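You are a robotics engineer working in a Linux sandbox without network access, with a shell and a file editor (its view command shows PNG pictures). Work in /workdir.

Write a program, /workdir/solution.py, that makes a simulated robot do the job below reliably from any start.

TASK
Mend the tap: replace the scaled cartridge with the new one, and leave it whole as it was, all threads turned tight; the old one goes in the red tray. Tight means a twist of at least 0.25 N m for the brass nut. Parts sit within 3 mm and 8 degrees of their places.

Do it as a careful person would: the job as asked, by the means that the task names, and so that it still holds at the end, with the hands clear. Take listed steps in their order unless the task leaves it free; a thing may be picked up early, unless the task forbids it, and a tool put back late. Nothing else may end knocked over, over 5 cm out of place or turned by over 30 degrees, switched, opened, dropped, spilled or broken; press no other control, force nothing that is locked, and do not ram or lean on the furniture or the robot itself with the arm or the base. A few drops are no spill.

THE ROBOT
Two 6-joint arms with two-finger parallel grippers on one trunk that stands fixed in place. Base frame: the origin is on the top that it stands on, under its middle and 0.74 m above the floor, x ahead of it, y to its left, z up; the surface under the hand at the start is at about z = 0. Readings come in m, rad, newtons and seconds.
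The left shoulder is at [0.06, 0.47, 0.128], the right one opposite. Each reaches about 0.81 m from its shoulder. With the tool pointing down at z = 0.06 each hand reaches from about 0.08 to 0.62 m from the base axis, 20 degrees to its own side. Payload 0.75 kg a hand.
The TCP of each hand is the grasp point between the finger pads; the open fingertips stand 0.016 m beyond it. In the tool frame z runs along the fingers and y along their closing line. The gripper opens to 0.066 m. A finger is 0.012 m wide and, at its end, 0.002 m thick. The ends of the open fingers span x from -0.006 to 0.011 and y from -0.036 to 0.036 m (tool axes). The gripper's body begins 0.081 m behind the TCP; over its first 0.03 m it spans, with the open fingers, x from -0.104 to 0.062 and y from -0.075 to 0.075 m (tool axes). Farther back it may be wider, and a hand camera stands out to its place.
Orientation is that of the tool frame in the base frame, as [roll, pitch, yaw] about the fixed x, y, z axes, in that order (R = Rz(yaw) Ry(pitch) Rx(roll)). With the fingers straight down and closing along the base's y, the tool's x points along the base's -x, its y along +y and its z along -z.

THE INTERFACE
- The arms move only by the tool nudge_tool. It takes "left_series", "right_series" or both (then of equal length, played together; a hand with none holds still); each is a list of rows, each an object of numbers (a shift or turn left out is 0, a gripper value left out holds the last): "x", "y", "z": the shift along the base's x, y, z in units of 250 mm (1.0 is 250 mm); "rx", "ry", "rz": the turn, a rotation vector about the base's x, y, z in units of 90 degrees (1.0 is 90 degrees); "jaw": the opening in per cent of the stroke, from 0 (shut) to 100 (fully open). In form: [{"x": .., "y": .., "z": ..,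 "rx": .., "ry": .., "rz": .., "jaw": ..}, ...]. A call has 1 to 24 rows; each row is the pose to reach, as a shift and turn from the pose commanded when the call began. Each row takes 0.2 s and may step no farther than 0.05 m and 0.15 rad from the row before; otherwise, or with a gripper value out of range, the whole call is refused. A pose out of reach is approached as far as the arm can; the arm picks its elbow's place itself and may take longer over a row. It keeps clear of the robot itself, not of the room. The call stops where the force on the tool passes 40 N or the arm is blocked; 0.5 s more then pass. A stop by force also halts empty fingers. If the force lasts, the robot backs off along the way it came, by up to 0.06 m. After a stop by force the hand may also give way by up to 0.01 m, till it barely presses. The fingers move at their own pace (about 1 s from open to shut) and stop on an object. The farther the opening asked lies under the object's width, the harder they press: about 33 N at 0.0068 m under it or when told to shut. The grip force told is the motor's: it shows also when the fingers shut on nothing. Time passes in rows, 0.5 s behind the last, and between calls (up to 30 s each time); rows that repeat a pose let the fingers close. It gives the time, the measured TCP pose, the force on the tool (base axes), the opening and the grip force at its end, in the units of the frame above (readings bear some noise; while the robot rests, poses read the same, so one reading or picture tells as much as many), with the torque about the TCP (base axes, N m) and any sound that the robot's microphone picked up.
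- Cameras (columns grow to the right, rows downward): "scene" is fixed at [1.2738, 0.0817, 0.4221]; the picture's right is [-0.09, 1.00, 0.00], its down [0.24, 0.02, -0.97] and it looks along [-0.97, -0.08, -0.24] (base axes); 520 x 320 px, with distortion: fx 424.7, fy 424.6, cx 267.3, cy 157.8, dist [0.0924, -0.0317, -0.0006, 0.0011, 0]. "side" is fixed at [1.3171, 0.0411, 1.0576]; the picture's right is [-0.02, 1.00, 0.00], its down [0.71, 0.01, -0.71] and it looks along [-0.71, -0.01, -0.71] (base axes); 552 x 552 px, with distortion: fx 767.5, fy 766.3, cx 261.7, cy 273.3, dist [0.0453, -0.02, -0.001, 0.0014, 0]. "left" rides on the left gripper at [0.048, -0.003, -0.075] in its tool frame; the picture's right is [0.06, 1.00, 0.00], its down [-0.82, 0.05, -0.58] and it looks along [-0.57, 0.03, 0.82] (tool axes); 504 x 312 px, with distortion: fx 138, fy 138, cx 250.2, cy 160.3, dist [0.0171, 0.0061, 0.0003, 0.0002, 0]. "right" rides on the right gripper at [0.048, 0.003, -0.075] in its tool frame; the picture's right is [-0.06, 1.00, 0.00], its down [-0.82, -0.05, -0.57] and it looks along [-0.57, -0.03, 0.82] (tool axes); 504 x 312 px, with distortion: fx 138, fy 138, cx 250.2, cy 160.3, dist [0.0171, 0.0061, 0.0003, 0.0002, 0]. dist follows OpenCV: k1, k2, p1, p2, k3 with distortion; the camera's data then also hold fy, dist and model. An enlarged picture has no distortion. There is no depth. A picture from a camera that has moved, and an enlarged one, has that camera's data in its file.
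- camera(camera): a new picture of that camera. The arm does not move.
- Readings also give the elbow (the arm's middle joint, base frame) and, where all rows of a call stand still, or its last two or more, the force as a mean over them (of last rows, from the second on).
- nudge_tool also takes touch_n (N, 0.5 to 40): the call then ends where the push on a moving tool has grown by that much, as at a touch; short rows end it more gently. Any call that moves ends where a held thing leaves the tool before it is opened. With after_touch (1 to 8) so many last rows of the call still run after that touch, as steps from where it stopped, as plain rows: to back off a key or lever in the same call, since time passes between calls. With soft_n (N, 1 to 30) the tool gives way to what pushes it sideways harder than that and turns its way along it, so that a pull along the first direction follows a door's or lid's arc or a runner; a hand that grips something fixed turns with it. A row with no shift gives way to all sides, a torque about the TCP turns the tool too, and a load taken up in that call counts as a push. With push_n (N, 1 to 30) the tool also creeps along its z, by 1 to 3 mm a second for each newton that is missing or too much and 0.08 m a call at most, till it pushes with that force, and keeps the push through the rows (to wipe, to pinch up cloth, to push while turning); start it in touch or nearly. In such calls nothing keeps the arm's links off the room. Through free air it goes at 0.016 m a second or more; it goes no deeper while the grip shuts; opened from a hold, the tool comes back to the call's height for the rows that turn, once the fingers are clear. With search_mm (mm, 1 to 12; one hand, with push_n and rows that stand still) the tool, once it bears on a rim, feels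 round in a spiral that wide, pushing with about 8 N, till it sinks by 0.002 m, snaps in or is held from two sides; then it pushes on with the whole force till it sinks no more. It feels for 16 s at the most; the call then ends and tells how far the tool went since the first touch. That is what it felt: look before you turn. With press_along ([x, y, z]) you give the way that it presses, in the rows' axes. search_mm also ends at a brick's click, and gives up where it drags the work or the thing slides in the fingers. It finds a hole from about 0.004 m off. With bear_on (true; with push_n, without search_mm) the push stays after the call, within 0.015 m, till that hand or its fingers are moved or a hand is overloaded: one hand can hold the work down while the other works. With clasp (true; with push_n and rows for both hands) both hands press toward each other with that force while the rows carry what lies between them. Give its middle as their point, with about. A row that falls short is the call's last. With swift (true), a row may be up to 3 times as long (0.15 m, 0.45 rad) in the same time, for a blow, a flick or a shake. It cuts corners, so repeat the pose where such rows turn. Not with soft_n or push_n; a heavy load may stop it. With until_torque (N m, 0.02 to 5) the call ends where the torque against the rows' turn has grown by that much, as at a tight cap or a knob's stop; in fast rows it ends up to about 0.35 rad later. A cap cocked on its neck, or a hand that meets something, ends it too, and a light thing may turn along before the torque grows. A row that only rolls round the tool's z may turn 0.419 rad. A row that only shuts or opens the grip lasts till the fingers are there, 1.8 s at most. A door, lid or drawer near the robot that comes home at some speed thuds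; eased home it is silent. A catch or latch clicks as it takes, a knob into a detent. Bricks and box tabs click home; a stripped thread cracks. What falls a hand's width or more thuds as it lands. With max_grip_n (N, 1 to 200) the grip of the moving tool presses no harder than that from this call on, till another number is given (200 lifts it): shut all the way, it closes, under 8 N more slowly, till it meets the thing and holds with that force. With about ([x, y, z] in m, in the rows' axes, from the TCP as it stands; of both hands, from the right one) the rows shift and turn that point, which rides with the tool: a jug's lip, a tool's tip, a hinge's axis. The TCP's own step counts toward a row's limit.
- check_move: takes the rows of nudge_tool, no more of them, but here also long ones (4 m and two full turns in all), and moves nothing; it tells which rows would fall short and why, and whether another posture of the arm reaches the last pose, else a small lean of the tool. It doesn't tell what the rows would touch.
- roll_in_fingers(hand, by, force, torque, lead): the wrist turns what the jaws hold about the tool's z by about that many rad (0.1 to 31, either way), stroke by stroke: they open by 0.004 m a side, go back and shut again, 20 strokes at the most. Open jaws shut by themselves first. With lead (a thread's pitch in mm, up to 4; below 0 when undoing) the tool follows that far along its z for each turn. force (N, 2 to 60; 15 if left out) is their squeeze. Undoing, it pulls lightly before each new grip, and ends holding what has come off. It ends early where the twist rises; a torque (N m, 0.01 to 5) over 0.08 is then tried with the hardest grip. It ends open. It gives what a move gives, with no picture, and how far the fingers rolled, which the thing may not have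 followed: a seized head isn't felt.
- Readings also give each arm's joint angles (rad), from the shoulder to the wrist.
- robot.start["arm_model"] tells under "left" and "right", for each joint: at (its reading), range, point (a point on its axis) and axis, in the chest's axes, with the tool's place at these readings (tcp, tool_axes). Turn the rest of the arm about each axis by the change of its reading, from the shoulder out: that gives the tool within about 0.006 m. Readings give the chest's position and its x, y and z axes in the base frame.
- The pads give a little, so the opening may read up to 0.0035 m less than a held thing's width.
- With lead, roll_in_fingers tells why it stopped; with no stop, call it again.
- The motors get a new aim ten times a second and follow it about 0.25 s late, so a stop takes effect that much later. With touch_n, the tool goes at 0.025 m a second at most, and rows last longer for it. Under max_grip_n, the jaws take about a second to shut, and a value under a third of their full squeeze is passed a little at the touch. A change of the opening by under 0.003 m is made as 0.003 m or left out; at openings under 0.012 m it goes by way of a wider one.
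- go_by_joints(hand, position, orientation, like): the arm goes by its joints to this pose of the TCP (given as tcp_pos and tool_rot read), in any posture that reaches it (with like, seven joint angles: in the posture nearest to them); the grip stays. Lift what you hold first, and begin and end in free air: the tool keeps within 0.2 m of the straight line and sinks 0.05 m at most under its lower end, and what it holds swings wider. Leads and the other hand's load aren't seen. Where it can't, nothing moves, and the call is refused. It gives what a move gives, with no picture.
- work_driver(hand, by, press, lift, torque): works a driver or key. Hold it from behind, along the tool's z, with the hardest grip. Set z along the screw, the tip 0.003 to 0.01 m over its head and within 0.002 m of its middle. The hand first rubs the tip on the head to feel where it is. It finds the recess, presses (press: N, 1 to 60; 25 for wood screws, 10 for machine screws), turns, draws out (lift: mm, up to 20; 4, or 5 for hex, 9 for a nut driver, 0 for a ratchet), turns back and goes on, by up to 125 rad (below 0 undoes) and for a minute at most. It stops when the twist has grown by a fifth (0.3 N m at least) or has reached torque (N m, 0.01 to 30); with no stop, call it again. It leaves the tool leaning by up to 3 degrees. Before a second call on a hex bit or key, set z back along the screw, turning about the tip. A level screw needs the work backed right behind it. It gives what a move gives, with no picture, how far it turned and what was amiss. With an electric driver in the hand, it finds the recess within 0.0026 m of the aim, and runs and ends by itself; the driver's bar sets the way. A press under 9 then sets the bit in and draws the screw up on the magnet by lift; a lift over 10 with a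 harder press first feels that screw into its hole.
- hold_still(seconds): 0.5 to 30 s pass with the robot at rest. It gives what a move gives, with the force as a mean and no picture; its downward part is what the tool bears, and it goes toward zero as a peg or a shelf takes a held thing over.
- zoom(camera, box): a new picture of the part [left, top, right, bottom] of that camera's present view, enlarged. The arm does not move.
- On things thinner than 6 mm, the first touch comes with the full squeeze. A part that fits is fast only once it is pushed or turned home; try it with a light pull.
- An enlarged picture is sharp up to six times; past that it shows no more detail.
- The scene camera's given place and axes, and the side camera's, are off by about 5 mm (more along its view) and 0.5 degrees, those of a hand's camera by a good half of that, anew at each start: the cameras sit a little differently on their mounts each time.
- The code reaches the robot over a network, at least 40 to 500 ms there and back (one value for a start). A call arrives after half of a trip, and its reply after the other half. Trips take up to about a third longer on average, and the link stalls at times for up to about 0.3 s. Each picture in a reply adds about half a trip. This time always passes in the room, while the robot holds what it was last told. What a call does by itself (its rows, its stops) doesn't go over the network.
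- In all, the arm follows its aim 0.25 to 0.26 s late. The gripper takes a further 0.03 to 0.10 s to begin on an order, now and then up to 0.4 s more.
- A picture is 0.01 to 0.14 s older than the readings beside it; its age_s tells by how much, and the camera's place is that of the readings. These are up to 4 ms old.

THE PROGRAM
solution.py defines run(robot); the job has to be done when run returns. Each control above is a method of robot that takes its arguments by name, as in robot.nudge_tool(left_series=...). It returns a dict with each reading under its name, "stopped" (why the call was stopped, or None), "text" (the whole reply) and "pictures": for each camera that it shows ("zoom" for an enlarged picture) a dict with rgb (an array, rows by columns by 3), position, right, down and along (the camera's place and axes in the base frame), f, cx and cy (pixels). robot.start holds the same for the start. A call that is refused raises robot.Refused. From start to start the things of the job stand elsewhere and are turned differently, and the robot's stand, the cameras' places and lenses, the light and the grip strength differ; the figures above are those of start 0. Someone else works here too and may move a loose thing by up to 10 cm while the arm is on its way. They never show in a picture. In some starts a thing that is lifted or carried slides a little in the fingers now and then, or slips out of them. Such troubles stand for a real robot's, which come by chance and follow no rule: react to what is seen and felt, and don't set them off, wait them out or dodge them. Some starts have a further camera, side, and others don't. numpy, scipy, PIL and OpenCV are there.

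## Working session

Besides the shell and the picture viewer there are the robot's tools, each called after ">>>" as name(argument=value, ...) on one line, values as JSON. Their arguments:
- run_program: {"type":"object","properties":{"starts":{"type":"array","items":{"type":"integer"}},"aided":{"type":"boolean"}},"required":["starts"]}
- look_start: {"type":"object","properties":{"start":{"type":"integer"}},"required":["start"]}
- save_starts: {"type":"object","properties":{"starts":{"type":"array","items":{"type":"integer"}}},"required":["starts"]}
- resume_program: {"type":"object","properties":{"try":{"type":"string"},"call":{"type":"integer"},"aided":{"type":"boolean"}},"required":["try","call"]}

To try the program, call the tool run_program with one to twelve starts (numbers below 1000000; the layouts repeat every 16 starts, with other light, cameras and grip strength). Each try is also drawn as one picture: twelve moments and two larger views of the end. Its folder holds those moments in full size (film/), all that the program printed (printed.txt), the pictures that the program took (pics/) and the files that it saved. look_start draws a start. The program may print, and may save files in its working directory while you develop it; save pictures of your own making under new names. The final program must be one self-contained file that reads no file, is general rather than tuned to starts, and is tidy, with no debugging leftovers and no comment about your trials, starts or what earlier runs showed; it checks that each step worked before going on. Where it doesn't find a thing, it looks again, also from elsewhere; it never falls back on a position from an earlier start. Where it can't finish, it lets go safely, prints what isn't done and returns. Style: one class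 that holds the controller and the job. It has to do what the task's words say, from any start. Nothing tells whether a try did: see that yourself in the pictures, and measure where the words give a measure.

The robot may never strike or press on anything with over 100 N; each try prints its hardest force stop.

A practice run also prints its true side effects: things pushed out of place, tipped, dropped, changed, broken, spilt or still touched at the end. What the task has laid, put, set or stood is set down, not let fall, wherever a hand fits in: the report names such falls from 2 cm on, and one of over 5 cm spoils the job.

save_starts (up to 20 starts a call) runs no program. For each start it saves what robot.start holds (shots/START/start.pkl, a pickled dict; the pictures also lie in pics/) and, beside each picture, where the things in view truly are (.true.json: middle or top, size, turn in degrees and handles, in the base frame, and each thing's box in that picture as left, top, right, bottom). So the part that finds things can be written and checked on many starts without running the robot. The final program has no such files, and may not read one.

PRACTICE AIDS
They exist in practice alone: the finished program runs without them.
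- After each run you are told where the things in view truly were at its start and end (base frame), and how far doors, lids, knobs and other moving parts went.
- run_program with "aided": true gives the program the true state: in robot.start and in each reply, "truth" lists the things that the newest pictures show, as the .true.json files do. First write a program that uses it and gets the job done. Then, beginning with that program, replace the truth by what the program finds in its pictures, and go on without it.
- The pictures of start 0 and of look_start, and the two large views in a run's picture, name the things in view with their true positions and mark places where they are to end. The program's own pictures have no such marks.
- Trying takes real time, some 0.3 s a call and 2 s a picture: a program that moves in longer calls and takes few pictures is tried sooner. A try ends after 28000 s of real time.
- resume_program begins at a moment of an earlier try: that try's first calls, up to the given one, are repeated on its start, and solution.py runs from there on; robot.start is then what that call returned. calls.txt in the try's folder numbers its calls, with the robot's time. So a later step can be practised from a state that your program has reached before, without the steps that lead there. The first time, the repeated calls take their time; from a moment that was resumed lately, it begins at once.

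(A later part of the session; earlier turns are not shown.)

```bash
cd /workdir; cat src/1_head.py src/3_arm.py
```

```text
"""Mend the tap: lever, dome and nut off, scaled cartridge to the tray, new one in, all back on."""
from collections import namedtuple
from contextlib import suppress
from functools import lru_cache

import cv2
import numpy as np
from scipy.ndimage import gaussian_filter1d
from scipy.spatial.transform import Rotation

UP = np.array([0.0, 0.0, 1.0])
TURN = 2 * np.pi
OLD, NEW = "old cartridge", "new cartridge"

# ---- The things of the job (m). The tap's frame is on its axis, with x along the spout. ----

# Length, width, foot, top, edge radius, step between the points at which an edge is measured.
BOXES = {"mat": (0.5, 0.22, 0.0, 0.008, 0.001, 0.008),
         "plate": (0.14, 0.11, 0.008, 0.024, 0.0015, 0.004),
         "tray": (0.095, 0.1155, 0.008, 0.028, 0.0015, 0.005)}
MAT_TOP, TRAY_FLOOR, PLATE_TOP, NECK_TOP, STEM_TOP = 0.008, 0.012, 0.024, 0.1, 0.136
THREAD_LENGTH, THREAD_TURNS, HUB_TOP = 0.0045, 3, 0.025
# The leaflet's face leans back from its front edge, which its x runs along, onto a prop.
LEAFLET_WIDTH, LEAFLET_SLOPE, LEAFLET_PROP = 0.42, np.array([0, 0.152, 0.265]), np.array([0, -0.041, 0.265])

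# A solid is a box with rounded upright edges: middle x and y, half x and y, radius, foot, top.
SOLIDS = {"plate": [(0, 0, 0.07, 0.055, 0, 0, PLATE_TOP)],
          "body": [(0, 0, 0, 0, 0.029, 0, 0.088), (0, 0, 0, 0, 0.0215, 0, NECK_TOP)],
          "spout": [(0.048, 0, 0.028, 0.016, 0, 0.043, 0.069), (0.1, 0, 0.026, 0.016, 0, 0.05, 0.078)],
          "tray": [(side * x, side * y, 0.0475 - x, 0.058 - y, 0, 0, 0.028)
                   for x, y in ((0.045, 0), (0, 0.0555)) for side in (-1, 1)],
          "lever": [(0, 0, 0, 0, 0.023, 0, HUB_TOP), (0.04, 0, 0.02, 0.01, 0, 0.018, 0.03),
                    (0.078, 0, 0.017, 0.01, 0, 0.024, 0.035)],
          "dome": [(0, 0, 0, 0, 0.028, 0, 0.032)],
          "nut": [(0, 0, 0, 0, 0.025, 0, 0.02)],
          OLD: [(0, 0, 0, 0, 0.0175, 0, 0.035), (0, 0, 0, 0, 0.012, 0.035, 0.042), (0, 0, 0.0045, 0.0045, 0, 0.042, 0.062)]}
SOLIDS[NEW] = SOLIDS[OLD]

# A part's frame is at the middle of its foot.
#   middle, size: a ball that holds it.       period: the turn after which it looks the same.
#   seat: its height on the tap.              leeway: how much higher it may look when just set on.
#   entry: the height that it must clear there.
#   grips: the pads' middle, the width that the jaws then read, and the number of ways round; the first is for the tap.
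#   steepest: how far the hand may lean at the tap.
#   attitudes: turns about x, then y, in which it can be let go, best first; from under 1 rad it tips upright.
Part = namedtuple("Part", "middle size period seat leeway entry grips steepest attitudes")
ROUND_ATTITUDES = [(0, 0), (0, 0.5), (0, 0.9), (0, TURN / 4), (0, TURN / 2)]
CARTRIDGE = Part(0.027 * UP, 0.035, TURN / 4, 0.074, 0.002, NECK_TOP, [(0.0535 * UP, 0.0077, 4), (0.021 * UP, 0.034, 24)],
                 0.45, [(0, 0), (0, TURN / 4)])
PARTS = {"lever": Part(np.array([0.015, 0, 0.016]), 0.075, TURN, 0.122, 0.006, STEM_TOP,
                       [(0.013 * UP, 0.0453, 24), (0.005 * UP, 0.0453, 24)]
                       + [((x, 0, z), 0.019, 2) for x, z in ((0.04, 0.023), (0.04, 0.017), (0.075, 0.028), (0.075, 0.021))],
                       0.3, [(0, 0), (0, -0.5), (0.5, 0), (-0.5, 0), (0, -0.9), (0.8, 0), (-0.8, 0),
                             (TURN / 4, 0), (-TURN / 4, 0), (TURN / 4, -0.6), (-TURN / 4, -0.6), (0, 3.02)]),
         "dome": Part(0.016 * UP, 0.032, 0, 0.088, 0.003, STEM_TOP, [(0.016 * UP, 0.0552, 24)], 0.3, ROUND_ATTITUDES),
         "nut": Part(0.01 * UP, 0.028, 0, 0.092, 0.007, STEM_TOP, [(z * UP, 0.0487, 24) for z in (0.0115, 0.007)], 0.3, ROUND_ATTITUDES),
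         OLD: CARTRIDGE._replace(steepest=0.3), NEW: CARTRIDGE}
# The lever also stays when tipped onto its handle.
TIPPED = np.array([[0.9, 0, 0.436, 0.002], [0, 1, 0, 0], [-0.436, 0, 0.9, 0.01], [0, 0, 0, 1]])
Grasp = namedtuple("Grasp", "tool width")  # the tool's pose in a part's frame; what the jaws then read
TIGHT = 0.4  # N m
SURE, CERTAIN = 0.55, 0.7  # the likeness from which a thing counts as seen, and from which no better is sought

# ---- The robot ----

JAW, PAD, WRIST, UPPER_ARM, FOREARM = 0.066, 0.008, 0.2, 0.306, 0.3
ROLL_LIMIT = 2.85
# The corners of a finger as the hand's camera sees it; y counts from its pad.
FINGER = np.array([[0.008, 0.001, 0.017], [0.008, 0.004, 0.017], [0.014, 0.02, -0.03], [0.018, 0.045, -0.06],
                   [-0.06, 0.07, -0.1], [-0.025, 0.001, -0.08], [-0.006, 0.001, 0.017]])
STIFFNESS = np.array([43, 265, 227, 10, 37, 10.0])
# How far the command leads each joint (rad) while it goes back and while it goes on.
SLACK = np.array([[-2.4, 0, -13, -2, -3, -4.5], [1.5, -3, 0.5, 2, 4, 4]]) / 1000
SLACK_PER_M = np.array([[0, -94, 0, 0, 0, 0], [0] * 6]) / 1000

# The state of the Kalman filter, as spreads at the start: joint offsets, errors of the cameras'
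# mounts, places (x, y, yaw) of the boxes, and what is left over in a single picture.
SPREADS = {"left": [0.03, 0.02, 0.03, 0.06, 0.05, 0.02], "right": [0.03, 0.02, 0.03, 0.06, 0.05, 0.02],
           "left eye": [0.002] * 3 + [0.005] * 3, "right eye": [0.002] * 3 + [0.005] * 3,
           "scene": [0.005, 0.005, 0.01] + [0.008] * 3, "side": [0.005, 0.005, 0.01] + [0.008] * 3,
           "mat": [0.004, 0.004, 0.02], "plate": [0.004, 0.004, 0.02], "tray": [0.008, 0.008, 0.05],
           "jitter": [0.0004] * 3 + [0.001] * 3}
ENDS = np.cumsum([len(spread) for spread in SPREADS.values()])
AT = {name: slice(end - len(spread), end) for (name, spread), end in zip(SPREADS.items(), ENDS)}
STATES = ENDS[-1]


class Retry(Exception):
    """A step went amiss and may be begun again."""


class GiveUp(Exception):
    """The job can't be finished."""


# ---- Geometry. Poses are 4 x 4 matrices; most helpers also take stacks of them. ----

def length(v):
    return np.linalg.norm(v, axis=-1)


def unit(v):
    return v / np.maximum(length(v), 1e-12)[..., None]


def dot(a, b):
    return (a * b).sum(-1)


def vector(*parts):
    return np.stack(np.broadcast_arrays(*parts), -1).astype(float)


def rot(v):
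    v = np.asarray(v, float)
    if v.ndim == 1:
        return cv2.Rodrigues(v)[0]
    return Rotation.from_rotvec(v.reshape(-1, 3)).as_matrix().reshape(v.shape + (3,))


def pose(R=np.eye(3), p=(0, 0, 0)):
    T = np.zeros(np.broadcast_shapes(R.shape[:-2], np.shape(p)[:-1]) + (4, 4))
    T[..., :3, :3], T[..., :3, 3], T[..., 3, 3] = R, p, 1
    return T


def inv(T):
    R = np.swapaxes(T[..., :3, :3], -1, -2)
    return pose(R, -dot(R, T[..., None, :3, 3]))


def put(T, P):
    P = np.asarray(P, float)
    return P @ np.swapaxes(T[..., :3, :3], -1, -2) + (T[..., :3, 3] if P.ndim == 1 else T[..., None, :3, 3])


def flat(x, y, yaw, z=0.0):
    return pose(rot(vector(0, 0, yaw)), vector(x, y, z))


def tilted(attitude):
    return Rotation.from_euler("xy", attitude).as_matrix()


def yaw_of(T):
    return np.arctan2(T[..., 1, 0], T[..., 0, 0])


def nudged(T, x):
    """T shifted by x[:3] and turned about its own origin by x[3:], both in the base's axes."""
    return pose(rot(x[..., 3:]) @ T[..., :3, :3], T[..., :3, 3] + x[..., :3])


def jolted(T, pivot, x):
    """The same, but turned about a point of its own frame."""
    return nudged(T @ pose(p=pivot), x) @ pose(p=-pivot)


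def lifted(T, by):
    return pose(p=vector(0, 0, by)) @ T


def gap(A, B):
    """The nudge that takes A to B."""
    return np.r_[B[:3, 3] - A[:3, 3], Rotation.from_matrix(B[:3, :3] @ A[:3, :3].T).as_rotvec()]


def down(p, heading, lean=0.0):
    """The tool with its pads' middle at p, its fingers down and leaning toward the heading."""
    R = rot(vector(0, 0, heading)) @ rot(vector(0, -lean, 0)) @ np.diag([-1.0, 1.0, -1.0])
    return pose(R, p - PAD * R[..., 2])


def rigid(axes, p):
    u, _, vt = np.linalg.svd(np.array(axes, float).T)
    return pose(u @ vt, p)


def twists(T):
    """Shifts along and turns about the axes of T, as columns (shift at the origin, turn)."""
    R, p = T[:3, :3], T[:3, 3]
    return np.block([[R, np.cross(p, R.T).T], [np.zeros((3, 3)), R]])


def around(n):
    return np.arange(n) * TURN / n


def grid(*axes):
    return np.stack(np.meshgrid(*axes, indexing="ij"), -1).reshape(-1, len(axes)).astype(float)


def circle(r, z, n=24):
    return vector(r * np.cos(around(n)), r * np.sin(around(n)), z)


def outline(solid):
    """Points on the rims of a solid."""
    x, y, half_x, half_y, r, foot, top = solid
    if r:
        return np.vstack([circle(r, foot, 12), circle(r, top, 12), vector(0, 0, [foot, top])])
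    return grid(np.linspace(x - half_x, x + half_x, 3), [y - half_y, y + half_y], [foot, top])


def distance(solid, P, overhang=False):
    """How far the points are outside a solid; what lies under it counts as inside, unless it may overhang."""
    x, y, half_x, half_y, r, foot, top = solid
    a, b = np.abs(P[..., 0] - x) - half_x, np.abs(P[..., 1] - y) - half_y
    side = np.hypot(a.clip(0), b.clip(0)) + np.maximum(a, b).clip(None, 0) - r
    end = np.maximum(foot - P[..., 2], P[..., 2] - top) if overhang else P[..., 2] - top
    return np.hypot(side.clip(0), end.clip(0)) + np.maximum(side, end).clip(None, 0)


@lru_cache(None)
def shape(name):
    return np.vstack([outline(solid) for solid in SOLIDS[name]])


@lru_cache(None)
def hand_points(opening):
    """Points on the outside of the fingers, the gripper's body and the wrist, in the tool frame."""
    fingers = [grid([-0.007 - 0.18 * up, 0.007 + 0.18 * up], side * (opening / 2 + np.array([0, 0.003 + 0.55 * up])), [0.016 - up])
               for side in (-1, 1) for up in (0, 0.008, 0.016, 0.026, 0.038, 0.052, 0.066)]
    rail = [grid([-0.03, 0, 0.03], np.linspace(-0.075, 0.075, 7), [-0.081]), grid([-0.03, 0.03], [-0.075, -0.05, 0.05, 0.075], [-0.105])]
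    cameras = [grid([-0.104, -0.08, -0.055, 0.062], [-0.028, 0, 0.028], [-0.078]), grid([-0.104, 0.062], [-0.028, 0.028], [-0.13])]
    return np.vstack(fingers + rail + cameras + [circle(0.045, z, 8) for z in (-0.165, -WRIST)])


def opening_for(width):
    return min(width + 0.016, JAW)


@lru_cache(None)
def grasps(name, at_tap=False):
    """The ways to take a part. Each holds rows of tool poses; those in one row hold it alike, by its symmetry."""
    part, found = PARTS[name], []
    leans = np.arange(-21, 21) * 0.15
    for point, width, ways in part.grips[:1] if at_tap else part.grips:
        lean, heading = grid(leans[np.abs(leans) < (part.steepest + 0.01 if at_tap else 4)], around(ways)).T
        shy = 0.006 * np.abs(np.sin(lean)) * np.cos(lean)  # so that the corner of a leaning fingertip goes no deeper
        tools = down(point + np.outer(shy, UP), heading, lean).reshape(-1, ways if part.period < TURN else 1, 4, 4)
        P = put(tools[:, 0], np.vstack([hand_points(width + 0.004), hand_points(opening_for(width))]))
        room = np.min([distance(solid, P, True) for solid in SOLIDS[name]], (0, 2))
        found.append(Grasp(tools[room > 0.0005], width))
    return found


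def some(rows, count):
    """The indices of at most so many of the rows, from all over them."""
    return np.random.default_rng(0).permutation(len(rows))[:count]


class TapMender:
    """Knows where the arms and the things are, moves the hands and does the job."""

    def __init__(self, robot):
        self.robot, self.now, self.sounds = robot, robot.start, ""
        self.arms = {hand: self.arm_geometry(hand) for hand in ("left", "right")}
        self.state = np.zeros(STATES)
        self.cov = np.diag(np.concatenate(list(SPREADS.values()))) ** 2
        self.shots = dict(robot.start["pictures"])
        self.mount = {hand: inv(self.read_pose(hand)) @ self.given_pose(self.shots[hand]) for hand in self.arms}
        self.last_joints = {hand: self.joints(hand) for hand in self.arms}
        self.hand = self.worker = None
        self.aim, self.tied, self.bias = None, False, np.zeros((2, 6))
        self.on_tap = {name: np.eye(4) for name in (OLD, "nut", "dome", "lever")}  # poses on their seats
        self.loose, self.lost, self.trails, self.heights, self.leaflet = {}, {}, {}, {}, None
        self.held, self.hold, self.held_width = None, None, 0.0
        self.arm_radius, self.wrong_yaw, self.nut_turned = 0.026, None, 0.0

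    def call(self, control, **args):
        try:
            reply = getattr(self.robot, control)(**args)
        except self.robot.Refused as refusal:
            raise Retry(f"{control} was refused: {refusal}")
        if "right_tcp_pos" in reply:
            self.now = reply
            self.sounds += "".join(line for line in reply["text"].splitlines() if line.startswith("heard"))
            if "leant on" in reply["text"]:
                self.arm_radius = min(self.arm_radius + 0.004, 0.034)
        return reply

    # ---- The arms ----

    def arm_geometry(self, hand):
        model = self.now["arm_model"][hand]
        chest = pose(np.array(self.now["chest axes"]).T, self.now["chest position"])
        live = np.flatnonzero(length(np.array(model["axis"])) > 0.5)
        return dict(live=live, at=np.array(model["at"])[live], points=put(chest, model["point"])[live],
                    axes=unit(np.array(model["axis"])[live] @ chest[:3, :3].T),
                    tool=chest @ rigid(model["tool_axes"], model["tcp"]))

    def shoulder(self, hand):
        return self.arms[hand]["points"][1]

    def forward(self, hand, q):
        """The tool's pose and the joints' points and axes."""
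        arm, T, points, axes = self.arms[hand], np.eye(4), [], []
        for point, axis, angle in zip(arm["points"], arm["axes"], q - arm["at"]):
            points.append(put(T, point))
            axes.append(T[:3, :3] @ axis)
            R = rot(axis * angle)
            T = T @ pose(R, point - R @ point)
        return T @ arm["tool"], np.array(points), np.array(axes)

    def inverse(self, hand, goal, q):
        """The joint angles near q that bring the tool to the goal, or None."""
        q = np.array(q, float)
        for _ in range(60):
            T, points, axes = self.forward(hand, q)
            error = gap(T, goal)
            if np.abs(error).max() < 2e-5:
                return np.r_[q[:5], (q[5] + np.pi) % TURN - np.pi]
            J = np.vstack([np.cross(axes, T[:3, 3] - points).T, axes.T])
            step = np.linalg.solve(J.T @ J + 1e-6 * np.eye(6), J.T @ error)
            q += step * min(1, 0.25 / np.abs(step[:5]).max(), 1 / np.abs(step).max())
        return None

    def read_pose(self, hand):
        return pose(Rotation.from_euler("xyz", self.now[hand + "_tool_rot"]).as_matrix(), self.now[hand + "_tcp_pos"])

    def joints(self, hand):
        """The joints as read, to the finer resolution of the tool's reading."""
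        q = np.array(self.now[hand + "_joint angles"])[self.arms[hand]["live"]]
        fine = self.inverse(hand, self.read_pose(hand), q)
        return q if fine is None or np.abs(fine - q).max() > 0.05 else fine

    def tool(self):
        """Where the hand in use truly is."""
        return self.forward(self.hand, self.joints(self.hand) + self.state[AT[self.hand]])[0]

    def opening(self):
        return self.now[self.hand + "_gripper_width"]

    def joints_for(self, goal, near):
        """What the joints will read when the hand in use is truly at the goal."""
        offsets = self.state[AT[self.hand]]
        q = self.inverse(self.hand, goal, near + offsets)
        if q is None or abs(q[3]) > TURN / 4:
            raise Retry("a pose is out of reach")
        return q - offsets

    # ---- Moving. The robot takes steps from the pose last commanded, which is kept as the aim. ----

    def nudge(self, steps, jaw=None, **how):
        """Plays rows of nudges from the aim; tells why the call was stopped, if it was."""
        rows = [dict(zip(("x", "y", "z", "rx", "ry", "rz"), map(float, step / np.repeat([0.25, np.pi / 2], 3))))
                for step in steps]
        if jaw is not None:
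            rows = [dict(row, jaw=100 * jaw / JAW) for row in rows]
        reply = self.call("nudge_tool", **{self.hand + "_series": rows}, **how)
        stop = reply["stopped"]
        if not stop:
            self.aim = nudged(self.aim, steps[-1])
        else:
            self.aim, self.tied = self.read_pose(self.hand) if "the measured one" in stop else self.resting_aim(), False
            if "left the tool" in stop:
                self.call("hold_still", seconds=1.5)
        if self.held and self.opening() < self.held_width - 0.004:
            raise Retry(f"the {self.lose(self.held)} slipped out of the fingers")
        if "out of reach" in reply["text"]:
            self.tie()
            raise Retry("the arm fell short")
        return stop

    def set_jaw(self, opening):
        self.nudge([np.zeros(6)], opening)

    def slack(self, q):
        points = self.forward(self.hand, q)[1]
        return SLACK + length((points[4] - points[1])[:2]) * SLACK_PER_M + self.bias

    def resting_aim(self):
        """The command under which the arm stays where it is."""
        q = self.joints(self.hand)
        return self.forward(self.hand, q + self.slack(q).mean(0))[0]

    def tie(self):
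        """Commands the present pose outright, so that the aim is known exactly again."""
        aim, like = self.resting_aim(), np.zeros(7)
        like[self.arms[self.hand]["live"]] = self.joints(self.hand)
        with suppress(Retry):
            stop = self.call("go_by_joints", hand=self.hand, position=aim[:3, 3].tolist(), like=like.tolist(),
                             orientation=Rotation.from_matrix(aim[:3, :3]).as_euler("xyz").tolist())["stopped"]
            self.aim, self.tied = aim, not stop

    def follow(self, path, jaw=None, touching=False):
        """Leads the joints along a path, allowing for their friction and sag. In free air it
        learns from where they stop, and leaves the command where they don't creep."""
        q = self.joints(self.hand)
        if np.abs(path[-1] - q)[:3].max() > 0.1:
            self.bias *= 0.3
        back, on = self.slack(q)
        aim = self.inverse(self.hand, self.aim, q)
        share = np.full(6, 0.5) if aim is None else ((aim - q - back) / (on - back)).clip(0, 1)
        aims = []
        for to in path:
            share, q = (share + (to - q) / 0.001).clip(0, 1), to
            back, on = self.slack(q)
            aims.append(self.forward(self.hand, q + back + share * (on - back))[0])
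        aims += [aims[-1], aims[-1], aims[-1] if touching else self.forward(self.hand, q + (back + on) / 2)[0]]
        rows = [self.aim]
        for aim in aims:
            step = gap(rows[-1], aim)
            parts = int(max(length(step[:3]) / 0.045, length(step[3:]) / 0.14)) + 1
            rows += list(nudged(rows[-1], np.linspace(0, step, parts + 1)[1:]))
        for part in np.array_split(rows[1:], (len(rows) + 20) // 22):
            stop = self.nudge([gap(self.aim, T) for T in part], jaw)
            if stop:
                return stop
        if not touching:
            self.bias += 0.5 * (q - self.joints(self.hand)).clip(-0.005, 0.005) * [share == 0, share == 1]
        return None

    def move(self, goal, step=0.015, touching=False):
        """Goes straight to the goal, slowing toward its end."""
        start, path = self.tool(), [self.joints(self.hand)]
        way = gap(start, goal)
        count = int(max(length(way[:3]) / step, length(way[3:]) / 0.08)) + 1
        for share in np.sin(np.linspace(0, np.pi / 2, count + 1)[1:]):
            path.append(self.joints_for(nudged(start, way * share), path[-1]))
        return self.follow(path[1:], touching=touching)

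    def relax(self):
        self.follow([self.joints(self.hand)])

    def settle(self, goal):
        for _ in range(3):
            error = gap(self.tool(), goal)
            if length(error[:2]) < 0.0007 and abs(error[2]) < 0.0015 and length(error[3:]) < 0.012:
                break
            if self.move(goal):
                raise Retry("the hand met something")

    def bear_down(self, force):
        """Presses straight down with about that force, then eases off."""
        q = self.joints(self.hand)
        T, points, axes = self.forward(self.hand, q)
        give = np.cross(axes, T[:3, 3] - points) @ (-force * UP) / STIFFNESS
        self.follow(np.linspace(q, q + give, 7)[1:], touching=True)
        self.relax()

    def roll(self):
        """The wrist's roll, anticlockwise as seen from above."""
        arm = self.arms[self.hand]
        return -self.joints(self.hand)[5] * np.sign(arm["axes"][5] @ arm["tool"][:3, 2])

    def spin(self, angle, step=0.4, **how):
        """Rolls the wrist alone, anticlockwise as seen from above."""
        calls = int(abs(angle) / step / 22) + 1
        shares = np.r_[np.linspace(0, 1, int(abs(angle) / step / calls) + 2)[1:], 1]
        for _ in range(calls):
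            stop = self.nudge(np.outer(shares, np.r_[0, 0, 0, -self.aim[:3, 2] * angle / calls]), **how)
            if stop:
                return stop
        return None

    def eased(self, T, room=0.002):
        """The pose T, leaning outward as far as the reach and the elbow ask for."""
        side = unit(np.cross(T[:3, 3] - self.shoulder(self.hand), UP))
        poses = nudged(T, np.outer(np.arange(0, 1, 0.01), np.r_[0, 0, 0, side]))
        return poses[self.arm_room(self.hand, poses).clip(None, room).argmax()]

    def raised(self, T, z):
        """The pose T lifted to the height z; it leans no sooner than it has to."""
        if z <= T[2, 3]:
            return T
        straight = lifted(T, z - T[2, 3])
        return nudged(straight, gap(straight, self.eased(straight)) * min((z - T[2, 3]) / 0.02, 1))

    def hover(self, T, z, width):
        """The pose T, at a part of that width, drawn back till the open hand is above the height z and under
        nothing: along the fingers, or aslant where the hand would brush something that way."""
        slant, far = np.meshgrid([0, 0.4, -0.4, 0.8, -0.8], np.arange(0, 0.15, 0.002))
        poses = T @ pose(p=-far[..., None] * vector(np.sin(slant), 0, np.cos(slant)))
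        P, on_the_way = put(poses, hand_points(JAW)), put(poses, hand_points(opening_for(width)))
        room = np.minimum(P[..., 2] - z, self.clearance(P) - 0.002).min(-1).clip(None, 0)
        wanted = 0.002 - 0.08 * hand_points(JAW)[:, 2].clip(-0.08, 0)
        passing = np.minimum.accumulate((self.clearance(on_the_way, overhang=True) - wanted).min(-1).clip(None, 0))
        return self.eased(poses.reshape(-1, 4, 4)[(room + 3 * passing - 0.02 * far - 0.002 * np.abs(slant)).argmax()])

    def travel(self, goal, jaw=None):
        """Goes up, across and down to the goal, at the lowest height that clears everything."""
        if not self.tied:
            self.tie()
        start, offsets, best = self.tool(), self.state[AT[self.hand]], (-np.inf, None, None)
        for level in np.arange(min(start[2, 3], goal[2, 3]), 0.4, 0.02):
            try:
                first = self.joints_for(self.raised(start, level), self.joints(self.hand))
                last = self.joints_for(self.raised(goal, level), first)
            except Retry:
                continue
            count = int(np.abs((last - first) * [1, 1, 1, 0.5, 0.5, 0.5]).max() / 0.045) + 2
            across = first + np.outer(0.5 - 0.5 * np.cos(np.linspace(0, np.pi, count + 1)), last - first)
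            tools = np.array([self.forward(self.hand, q + offsets)[0] for q in across])
            margin = self.passage(tools)
            if margin > best[0]:
                best = margin, level, across
            if margin > 0:
                break
        margin, level, across = best
        if margin < -0.015:
            raise Retry("no clear way")
        path = self.shaft(start, level, across[0])[::-1] + list(across) + self.shaft(goal, level, across[-1])
        if self.follow(path, jaw):
            raise Retry("the arm was stopped on its way")

    def shaft(self, T, level, q):
        """The joints' path from the level, where they read q, straight down to the pose T."""
        path, drop = [q], level - T[2, 3]
        if drop <= 0:
            return []
        for share in np.linspace(0, np.pi, int(drop / 0.015) + 3)[1:]:
            path.append(self.joints_for(self.raised(T, T[2, 3] + drop * (0.5 + 0.5 * np.cos(share))), path[-1]))
        return path

    def use(self, hand):
        """Puts the hand in use aside and goes on with the other."""
        if hand != self.hand:
            if self.hand:
                self.stand_aside()
            self.hand, self.tied, self.bias = hand, False, np.zeros((2, 6))
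            self.aim = self.resting_aim()

    def stand_aside(self):
        shoulder = self.shoulder(self.hand)
        heading = -0.5 * np.sign(shoulder[1])
        self.travel(down(vector(*(shoulder[:2] + 0.25 * vector(np.cos(heading), np.sin(heading))), 0.325), heading), JAW)
```

```bash
cd /workdir; cat src/4_plan.py
```

```text
    # ---- Where things are, and where there is room ----

    def where(self, box):
        return flat(*self.state[AT[box]])

    def seat(self, name):
        return lifted(self.where("plate"), PARTS[name].seat)

    def pose_of(self, name):
        if name == self.held:
            return self.tool() @ self.hold
        if name in PARTS:
            return self.seat(name) @ self.on_tap[name] if name in self.on_tap else self.loose[name]
        return self.where("tray" if name == "tray" else "plate")

    def middle_of(self, name):
        return put(self.pose_of(name), PARTS[name].middle)

    def top_of(self, name):
        return put(self.pose_of(name), shape(name))[:, 2].max()

    def things(self, but=()):
        """The names of everything that stands on the table."""
        return [name for name in ["plate", "body", "spout", "tray", *self.on_tap, *self.loose] if name not in but]

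    def bearing(self, hand, P):
        return np.arctan2(P[..., 1] - self.shoulder(hand)[1], P[..., 0] - self.shoulder(hand)[0])

    def lose(self, name):
        """Notes that the place of a part isn't known any more."""
        self.lost[name] = self.middle_of(name)
        self.loose.pop(name, None)
        self.on_tap.pop(name, None)
        self.held = None
        return name

    def floor(self, P):
        """The height of what a thing stands on at these places."""
        z = np.zeros(P.shape[:-1])
        for box, top in (("mat", MAT_TOP), ("plate", PLATE_TOP), ("tray", TRAY_FLOOR)):
            there = np.abs(put(inv(self.where(box)), P))
            z = np.where((there[..., 0] < BOXES[box][0] / 2) & (there[..., 1] < BOXES[box][1] / 2), top, z)
        return z

    def landed(self, name, poses):
        """These poses of a part, brought to the height at which it touches the floor."""
        P = put(poses, shape(name)[::2])
        return lifted(poses, (self.floor(P) - P[..., 2]).max(-1))

    def stands(self, name):
        """Whether a loose part stands upright on the mat or the table."""
        T = self.loose[name]
        return T[2, 2] > 0.99 and T[2, 3] < MAT_TOP + 0.006 and self.floor(T[:3, 3]) <= MAT_TOP

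    def clearance(self, P, but=(), overhang=False):
        """How far the points keep off the things, the leaflet and the robot's trunk, up to 0.04 m."""
        Q = put(inv(self.leaflet), P) - LEAFLET_SLOPE
        ups = unit(np.array([LEAFLET_SLOPE, LEAFLET_PROP]))
        outs = np.cross([[1, 0, 0], [-1, 0, 0]], ups)
        across = np.where((Q @ ups[0] > 0) & (Q @ ups[1] > 0), np.hypot(Q[..., 1], Q[..., 2]), np.maximum(Q @ outs[0], Q @ outs[1]))
        leaflet = np.maximum(across, np.abs(Q[..., 0]) - LEAFLET_WIDTH / 2 - 0.005) - 0.004
        x, y, z = np.moveaxis(P, -1, 0)
        least = np.minimum(leaflet, np.hypot(x, y) - 0.055).clip(None, 0.04)
        for name in self.things(but):
            T = self.pose_of(name)
            low, high = put(T, shape(name)).min(0) - 0.04, put(T, shape(name)).max(0) + 0.04
            near = (x > low[0]) & (x < high[0]) & (y > low[1]) & (y < high[1]) & (z < high[2])
            Q = put(inv(T), P[near])
            least[near] = np.min([least[near]] + [distance(solid, Q, overhang or T[2, 2] < 0.9) for solid in SOLIDS[name]], 0)
        return least

    def room_around(self, name, poses, overhang=False):
        return self.clearance(put(poses, shape(name)[::2]), [name], overhang).min(-1)

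    def posture(self, hand, tools):
        """For tool poses: the elbow, the wrist, its roll, and a margin that is above 0 where the arm
        has reach to spare and the wrist is bent downward, neither too little nor too much."""
        wrist = tools[..., :3, 3] - WRIST * tools[..., :3, 2]
        span = length(wrist - self.shoulder(hand))
        way = unit(wrist - self.shoulder(hand))
        along = (UPPER_ARM ** 2 - FOREARM ** 2 + span ** 2) / (2 * span)
        out = np.sqrt((UPPER_ARM ** 2 - along ** 2).clip(0))
        elbow = self.shoulder(hand) + way * along[..., None] + unit(UP - way * way[..., 2:]) * out[..., None]
        forearm = unit(wrist - elbow)
        hinge = np.cross(forearm, tools[..., :3, 2])
        bend = np.arccos(dot(forearm, tools[..., :3, 2]).clip(-1, 1))
        roll = np.arctan2(dot(hinge, tools[..., :3, 0]), dot(hinge, tools[..., :3, 1]))
        downward = dot(hinge, unit(np.cross(UP, way)))
        return elbow, wrist, roll, np.min([0.6 - span, span - 0.18, 0.2 * (2.17 - bend), 0.2 * (downward - 0.2)], 0)

    def arm_room(self, hand, tools):
        """Above 0 where the arm has reach to spare and its links keep off the things. The upper arm is cranked upward."""
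        elbow, wrist, _, spare = self.posture(hand, tools)
        shoulder = self.shoulder(hand)
        way = elbow - shoulder
        crank = shoulder + 0.72 * way + 0.044 * unit(np.cross(np.cross(way, UP), way))
        links = [np.linspace(a, b, 8, axis=1) for a, b in (((crank + shoulder) / 2, crank), (crank, elbow), (elbow, wrist))]
        room = self.clearance(np.hstack(links)).min(1) - self.arm_radius
        return np.min([0.5 * spare - 0.003, 0.7 * room, 2 * room], 0)

    def off_floor(self, tools, opening):
        """Above 0 where the hand keeps off the floor: the fingertips barely, the rest well."""
        P = put(tools, hand_points(opening))
        return (P[..., 2] - self.floor(P) + 0.1 * hand_points(opening)[:, 2]).min(-1) - 0.001

    def ease(self, hand, tools, opening=JAW, but=(), overhang=False):
        """Above 0 for tool poses that the hand can take; the higher, the roomier and plainer."""
        _, _, roll, spare = self.posture(hand, tools)
        lean = np.arccos(-tools[..., 2, 2].clip(-1, 1))
        margin = np.minimum(spare, 0.1 * np.minimum(ROLL_LIMIT - np.abs(roll), 1.15 - lean))
        for room in (lambda T: self.arm_room(hand, T),
                     lambda T: np.where(self.off_floor(T, opening) > 0, 1, -0.01),
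                     lambda T: self.clearance(put(T, hand_points(opening)), but, overhang).min(1) - 0.003):
            able = margin > -0.005
            margin[able] = np.minimum(margin[able], room(tools[able]))
        effort = 0.005 * lean + 0.0004 * np.abs(roll) + 0.003 * np.abs(tools[..., 2, 1])
        return np.where(margin > 0, np.minimum(margin, 0.01) + 0.01 - effort, margin)

    def passage(self, tools):
        """Above 0 if the hand and what it holds pass well clear of everything along these poses."""
        P = put(tools, np.vstack([hand_points(JAW)] + ([put(self.hold, shape(self.held))] if self.held else [])))
        room = np.minimum(self.clearance(P), P[..., 2] - MAT_TOP).min(1)
        near = np.minimum(length(tools[:, :3, 3] - tools[0, :3, 3]), length(tools[:, :3, 3] - tools[-1, :3, 3]))
        return min((room - np.minimum(0.002 + 0.5 * near, 0.02)).min(), self.arm_room(self.hand, tools).min() + 0.001)

    # ---- Choosing how to take a part and where to set it down ----

    def free_places(self, name, attitude, step=0.01):
        """The poses in which a part can rest in that attitude on the mat, or on the table just behind and beside it."""
        upright, radius = not any(attitude), SOLIDS[name][0][4]
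        corner = np.array(BOXES["mat"][:2]) / 2 - radius - 0.004
        spots = put(self.where("mat"), grid(*[np.arange(end + 0.12, -end, -step) for end in corner], [0]))
        under = self.floor(spots[:, None] + circle(radius + (0.002 if upright else 0.015), 0, 8))
        spots = spots[(np.ptp(under, axis=1) == 0) & (under[:, 0] <= MAT_TOP) & (length(spots - self.shoulder(self.worker)) < 0.68)]
        poses = self.resting(name, attitude, spots)
        return poses[self.room_around(name, poses) > (0.008 if upright else 0.02)]

    def resting(self, name, attitude, spots):
        """The poses of a part in that attitude on the floor over these spots, turned all ways round."""
        R = rot(vector(0, 0, self.state[AT["plate"]][2] + around(12))) @ tilted(attitude)
        return self.landed(name, pose(R, spots[:, None] - R @ (PARTS[name].middle * UP)).reshape(-1, 4, 4))

    def berths(self, name):
        """Yields the poses in which a part may be let go, with their costs, one attitude after the other."""
        if name == OLD:
            for attitude in PARTS[name].attitudes:
                poses = self.resting(name, attitude, put(self.where("tray"), grid(*[np.linspace(-0.024, 0.024, 7)] * 2, [0])))
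                room = self.room_around(name, poses)
                if (room > 0.003).any():
                    yield poses[room > 0.003], 0.3 * (0.03 - room[room > 0.003])
        for attitude in PARTS[name].attitudes:
            poses = self.free_places(name, attitude, 0.02 if any(attitude) else 0.01)
            ease = self.ease_after(name, poses) if len(poses) else np.zeros(0)
            able = ease > -0.002
            if able.any():
                yield poses[able], self.crowding(name, poses[able]) - ease[able]

    def ease_after(self, name, poses):
        """How easily a part let go in these poses is taken again: upright, by the working hand; else by
        either hand, from as near its top as may be."""
        if poses[0, 2, 2] > np.cos(1):
            P = poses[:, None, :3, 3] * [1, 1, 0] + PARTS[name].grips[0][0] + self.floor(poses[:, :3, 3])[:, None, None] * UP
            tools = down(P, self.bearing(self.worker, P) + np.array([0, 0, 1.5, -1.5]), np.array([0.1, 0.25, 0, 0]))
            return self.ease(self.worker, tools, but=[name]).max(1)
        tools = np.vstack([tools.reshape(-1, 4, 4) for tools, _ in grasps(name)])
        there = poses[0] @ tools
        fit = (there[:, 2, 2] < -np.cos(0.85)) & (self.off_floor(there, JAW) > 0)
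        cost = tools[:, 2, 2] + np.abs(there[:, 2, 1]) + 20 * self.sag(name, poses[0], tools)
        tools = tools[np.argsort(np.where(fit, cost, 9))[:4]]
        return np.max([self.ease(hand, poses[:, None] @ tools, but=[name]).max(1) for hand in self.arms], 0)

    @staticmethod
    def sag(name, T, tools):
        """The arm with which the weight of a part at T twists it between the pads."""
        return length(((put(tools, PAD * UP) - PARTS[name].middle) @ T[:3, :3].T)[..., :2])

    def crowding(self, name, poses):
        """The cost of these poses for a loose part: it had best stand free on the mat near the tap,
        and take up little of the room that the parts still on the tap will need."""
        P = poses[:, :3, 3]
        cost = 0.004 * (self.floor(P) < MAT_TOP) + 0.005 * length(P - self.where("plate")[:3, 3])
        cost += 0.3 * (0.03 - self.room_around(name, poses)).clip(0)
        if OLD in self.on_tap and name != "nut":
            tools = self.free_places("dome", (0, 0), 0.02) @ down(PARTS["dome"].middle, 0, 0.15)
            spots = np.unique(tools[self.ease(self.worker, tools, but=[name, "lever"]) > 0, :3, 3].round(2) * [1, 1, 0], axis=0)
            covered = np.any([distance(solid, put(inv(poses), spots)) < 0.045 for solid in SOLIDS[name]], 0)
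            cost += 0.015 * covered.sum(1) / max(len(spots), 1)
        return cost

    @staticmethod
    def spun(name, targets, tool):
        """Tilted targets for a round part, spun about its axis so that the tool is as upright as may be."""
        if PARTS[name].period == TURN or targets[0, 2, 2] > 0.99:
            return targets
        return targets @ flat(0, 0, -np.arctan2(tool[1, 2], tool[0, 2]))

    def best_target(self, hand, name, grasp, targets, cost=0.0):
        """The merit of the best of the target poses for a part so held (above 0 if the hand gets there), and that pose."""
        targets = self.spun(name, targets, grasp.tool)
        ease = self.ease(hand, targets @ grasp.tool, opening_for(grasp.width), [name])
        merit = np.where(ease > 0, 1 + ease - cost, ease)
        return merit.max(), targets[merit.argmax()]

    def best_grasp(self, hand, name, source, ways, targets, cost=0.0):
        """The merit of the best of these ways to take a part at source and bring it to a target, and that grasp."""
        choices, merits = [], [(-np.inf, None)]
        for tools, width in ways:
            ease = self.ease(hand, source @ tools, opening_for(width), [name], overhang=True)
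            unseen = 0.003 * np.abs(tools[..., 0, 1]) * (name == "lever")  # a finger would hide the handle
            ease -= (ease > 0) * np.minimum(0.2 * self.sag(name, source, tools) + unseen, 0.9 * ease)
            for row in np.flatnonzero(ease.max(1) > -0.005):
                tool = tools[row, ease[row].argmax()]
                if self.off_floor(self.spun(name, targets[:1], tool) @ tool, opening_for(width)) > -0.004:
                    choices.append((ease[row].max(), Grasp(tool, width)))
        for ease, grasp in sorted(choices, key=lambda choice: -choice[0])[:60]:
            if ease < min(merits[0][0], 0) or sum(merit > 0 for merit, _ in merits) > 9:
                break
            merit = self.best_target(hand, name, grasp, targets, cost)[0]
            merits.append((ease + merit if min(ease, merit) > 0 else min(ease, merit), grasp))
            merits.sort(key=lambda pair: -pair[0])
        return merits[0]

    def entries(self, name):
        """The poses from which a part can go down onto the tap. The cartridge's feet straddle a rib
        only one way round: if it stands upright in the tap and yet too high, it goes in a quarter turn on."""
        part, plate = PARTS[name], self.where("plate")
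        yaws = around(round(TURN / part.period) if part.period else 12)
        if name == NEW and self.wrong_yaw is not None:
            yaws = yaws[np.abs(np.sin(yaws - self.wrong_yaw)) > 0.7]
        return plate @ flat(0, 0, yaws, part.entry + 0.005)

    def way_to_tap(self, name):
        """The grasp by which the working hand can carry a loose part straight to the tap, or None."""
        source = self.loose[name]
        merit, grasp = self.best_grasp(self.worker, name, source, grasps(name, True), self.entries(name))
        return grasp if merit > -0.002 and source[2, 2] > 0.9 else None

    def way_to_berth(self, name, hands, source, ways):
        """The hand and the grasp by which a part at source gets to the best kind of berth that it can."""
        found, merit = [], -np.inf
        for poses, cost in self.berths(name):
            few = some(poses, 1200)
            found += [(*self.best_grasp(hand, name, source, ways, poses[few], cost[few]), hand) for hand in hands]
            merit, grasp, hand = max(found, key=lambda way: way[0] + 0.003 * (way[0] > 0 and way[2] == self.worker))
            if merit > -0.002:
                break
        if merit < -0.005:
            raise GiveUp(f"no hand can get at the {name}")
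        return hand, grasp

    def berth(self):
        """Where to set down the held part, as it is held."""
        found = []
        for poses, cost in self.berths(self.held):
            found.append(self.best_target(self.hand, self.held, Grasp(inv(self.hold), self.held_width), poses, cost))
            if found[-1][0] > -0.003:
                break
        return max(found, key=lambda pair: pair[0])[1]

    def way_out(self, name):
        """The shift that frees a part just taken: upward, or sideways from under the spout."""
        T, others = self.pose_of(name), self.things(["spout"])
        P = put(T, shape(name))
        if not ((self.clearance(P, others) < 0.002) & (self.clearance(P, others, True) > 0.002)).any():
            return 0.015 * UP
        shifts = np.vstack([circle(far, 0.004, 16) for far in (0.02, 0.04, 0.06, 0.08)])
        along = self.room_around(name, pose(p=np.linspace(0.003 * UP, shifts, 6)) @ T, True).min(0)
        after = self.room_around(name, pose(p=shifts) @ T) - 0.004
        hand = self.ease(self.hand, pose(p=shifts) @ self.tool(), self.held_width)
        return shifts[(along.clip(None, 0.002) + after.clip(None, 0) + hand.clip(None, 0) - 0.01 * length(shifts)).argmax()]
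```

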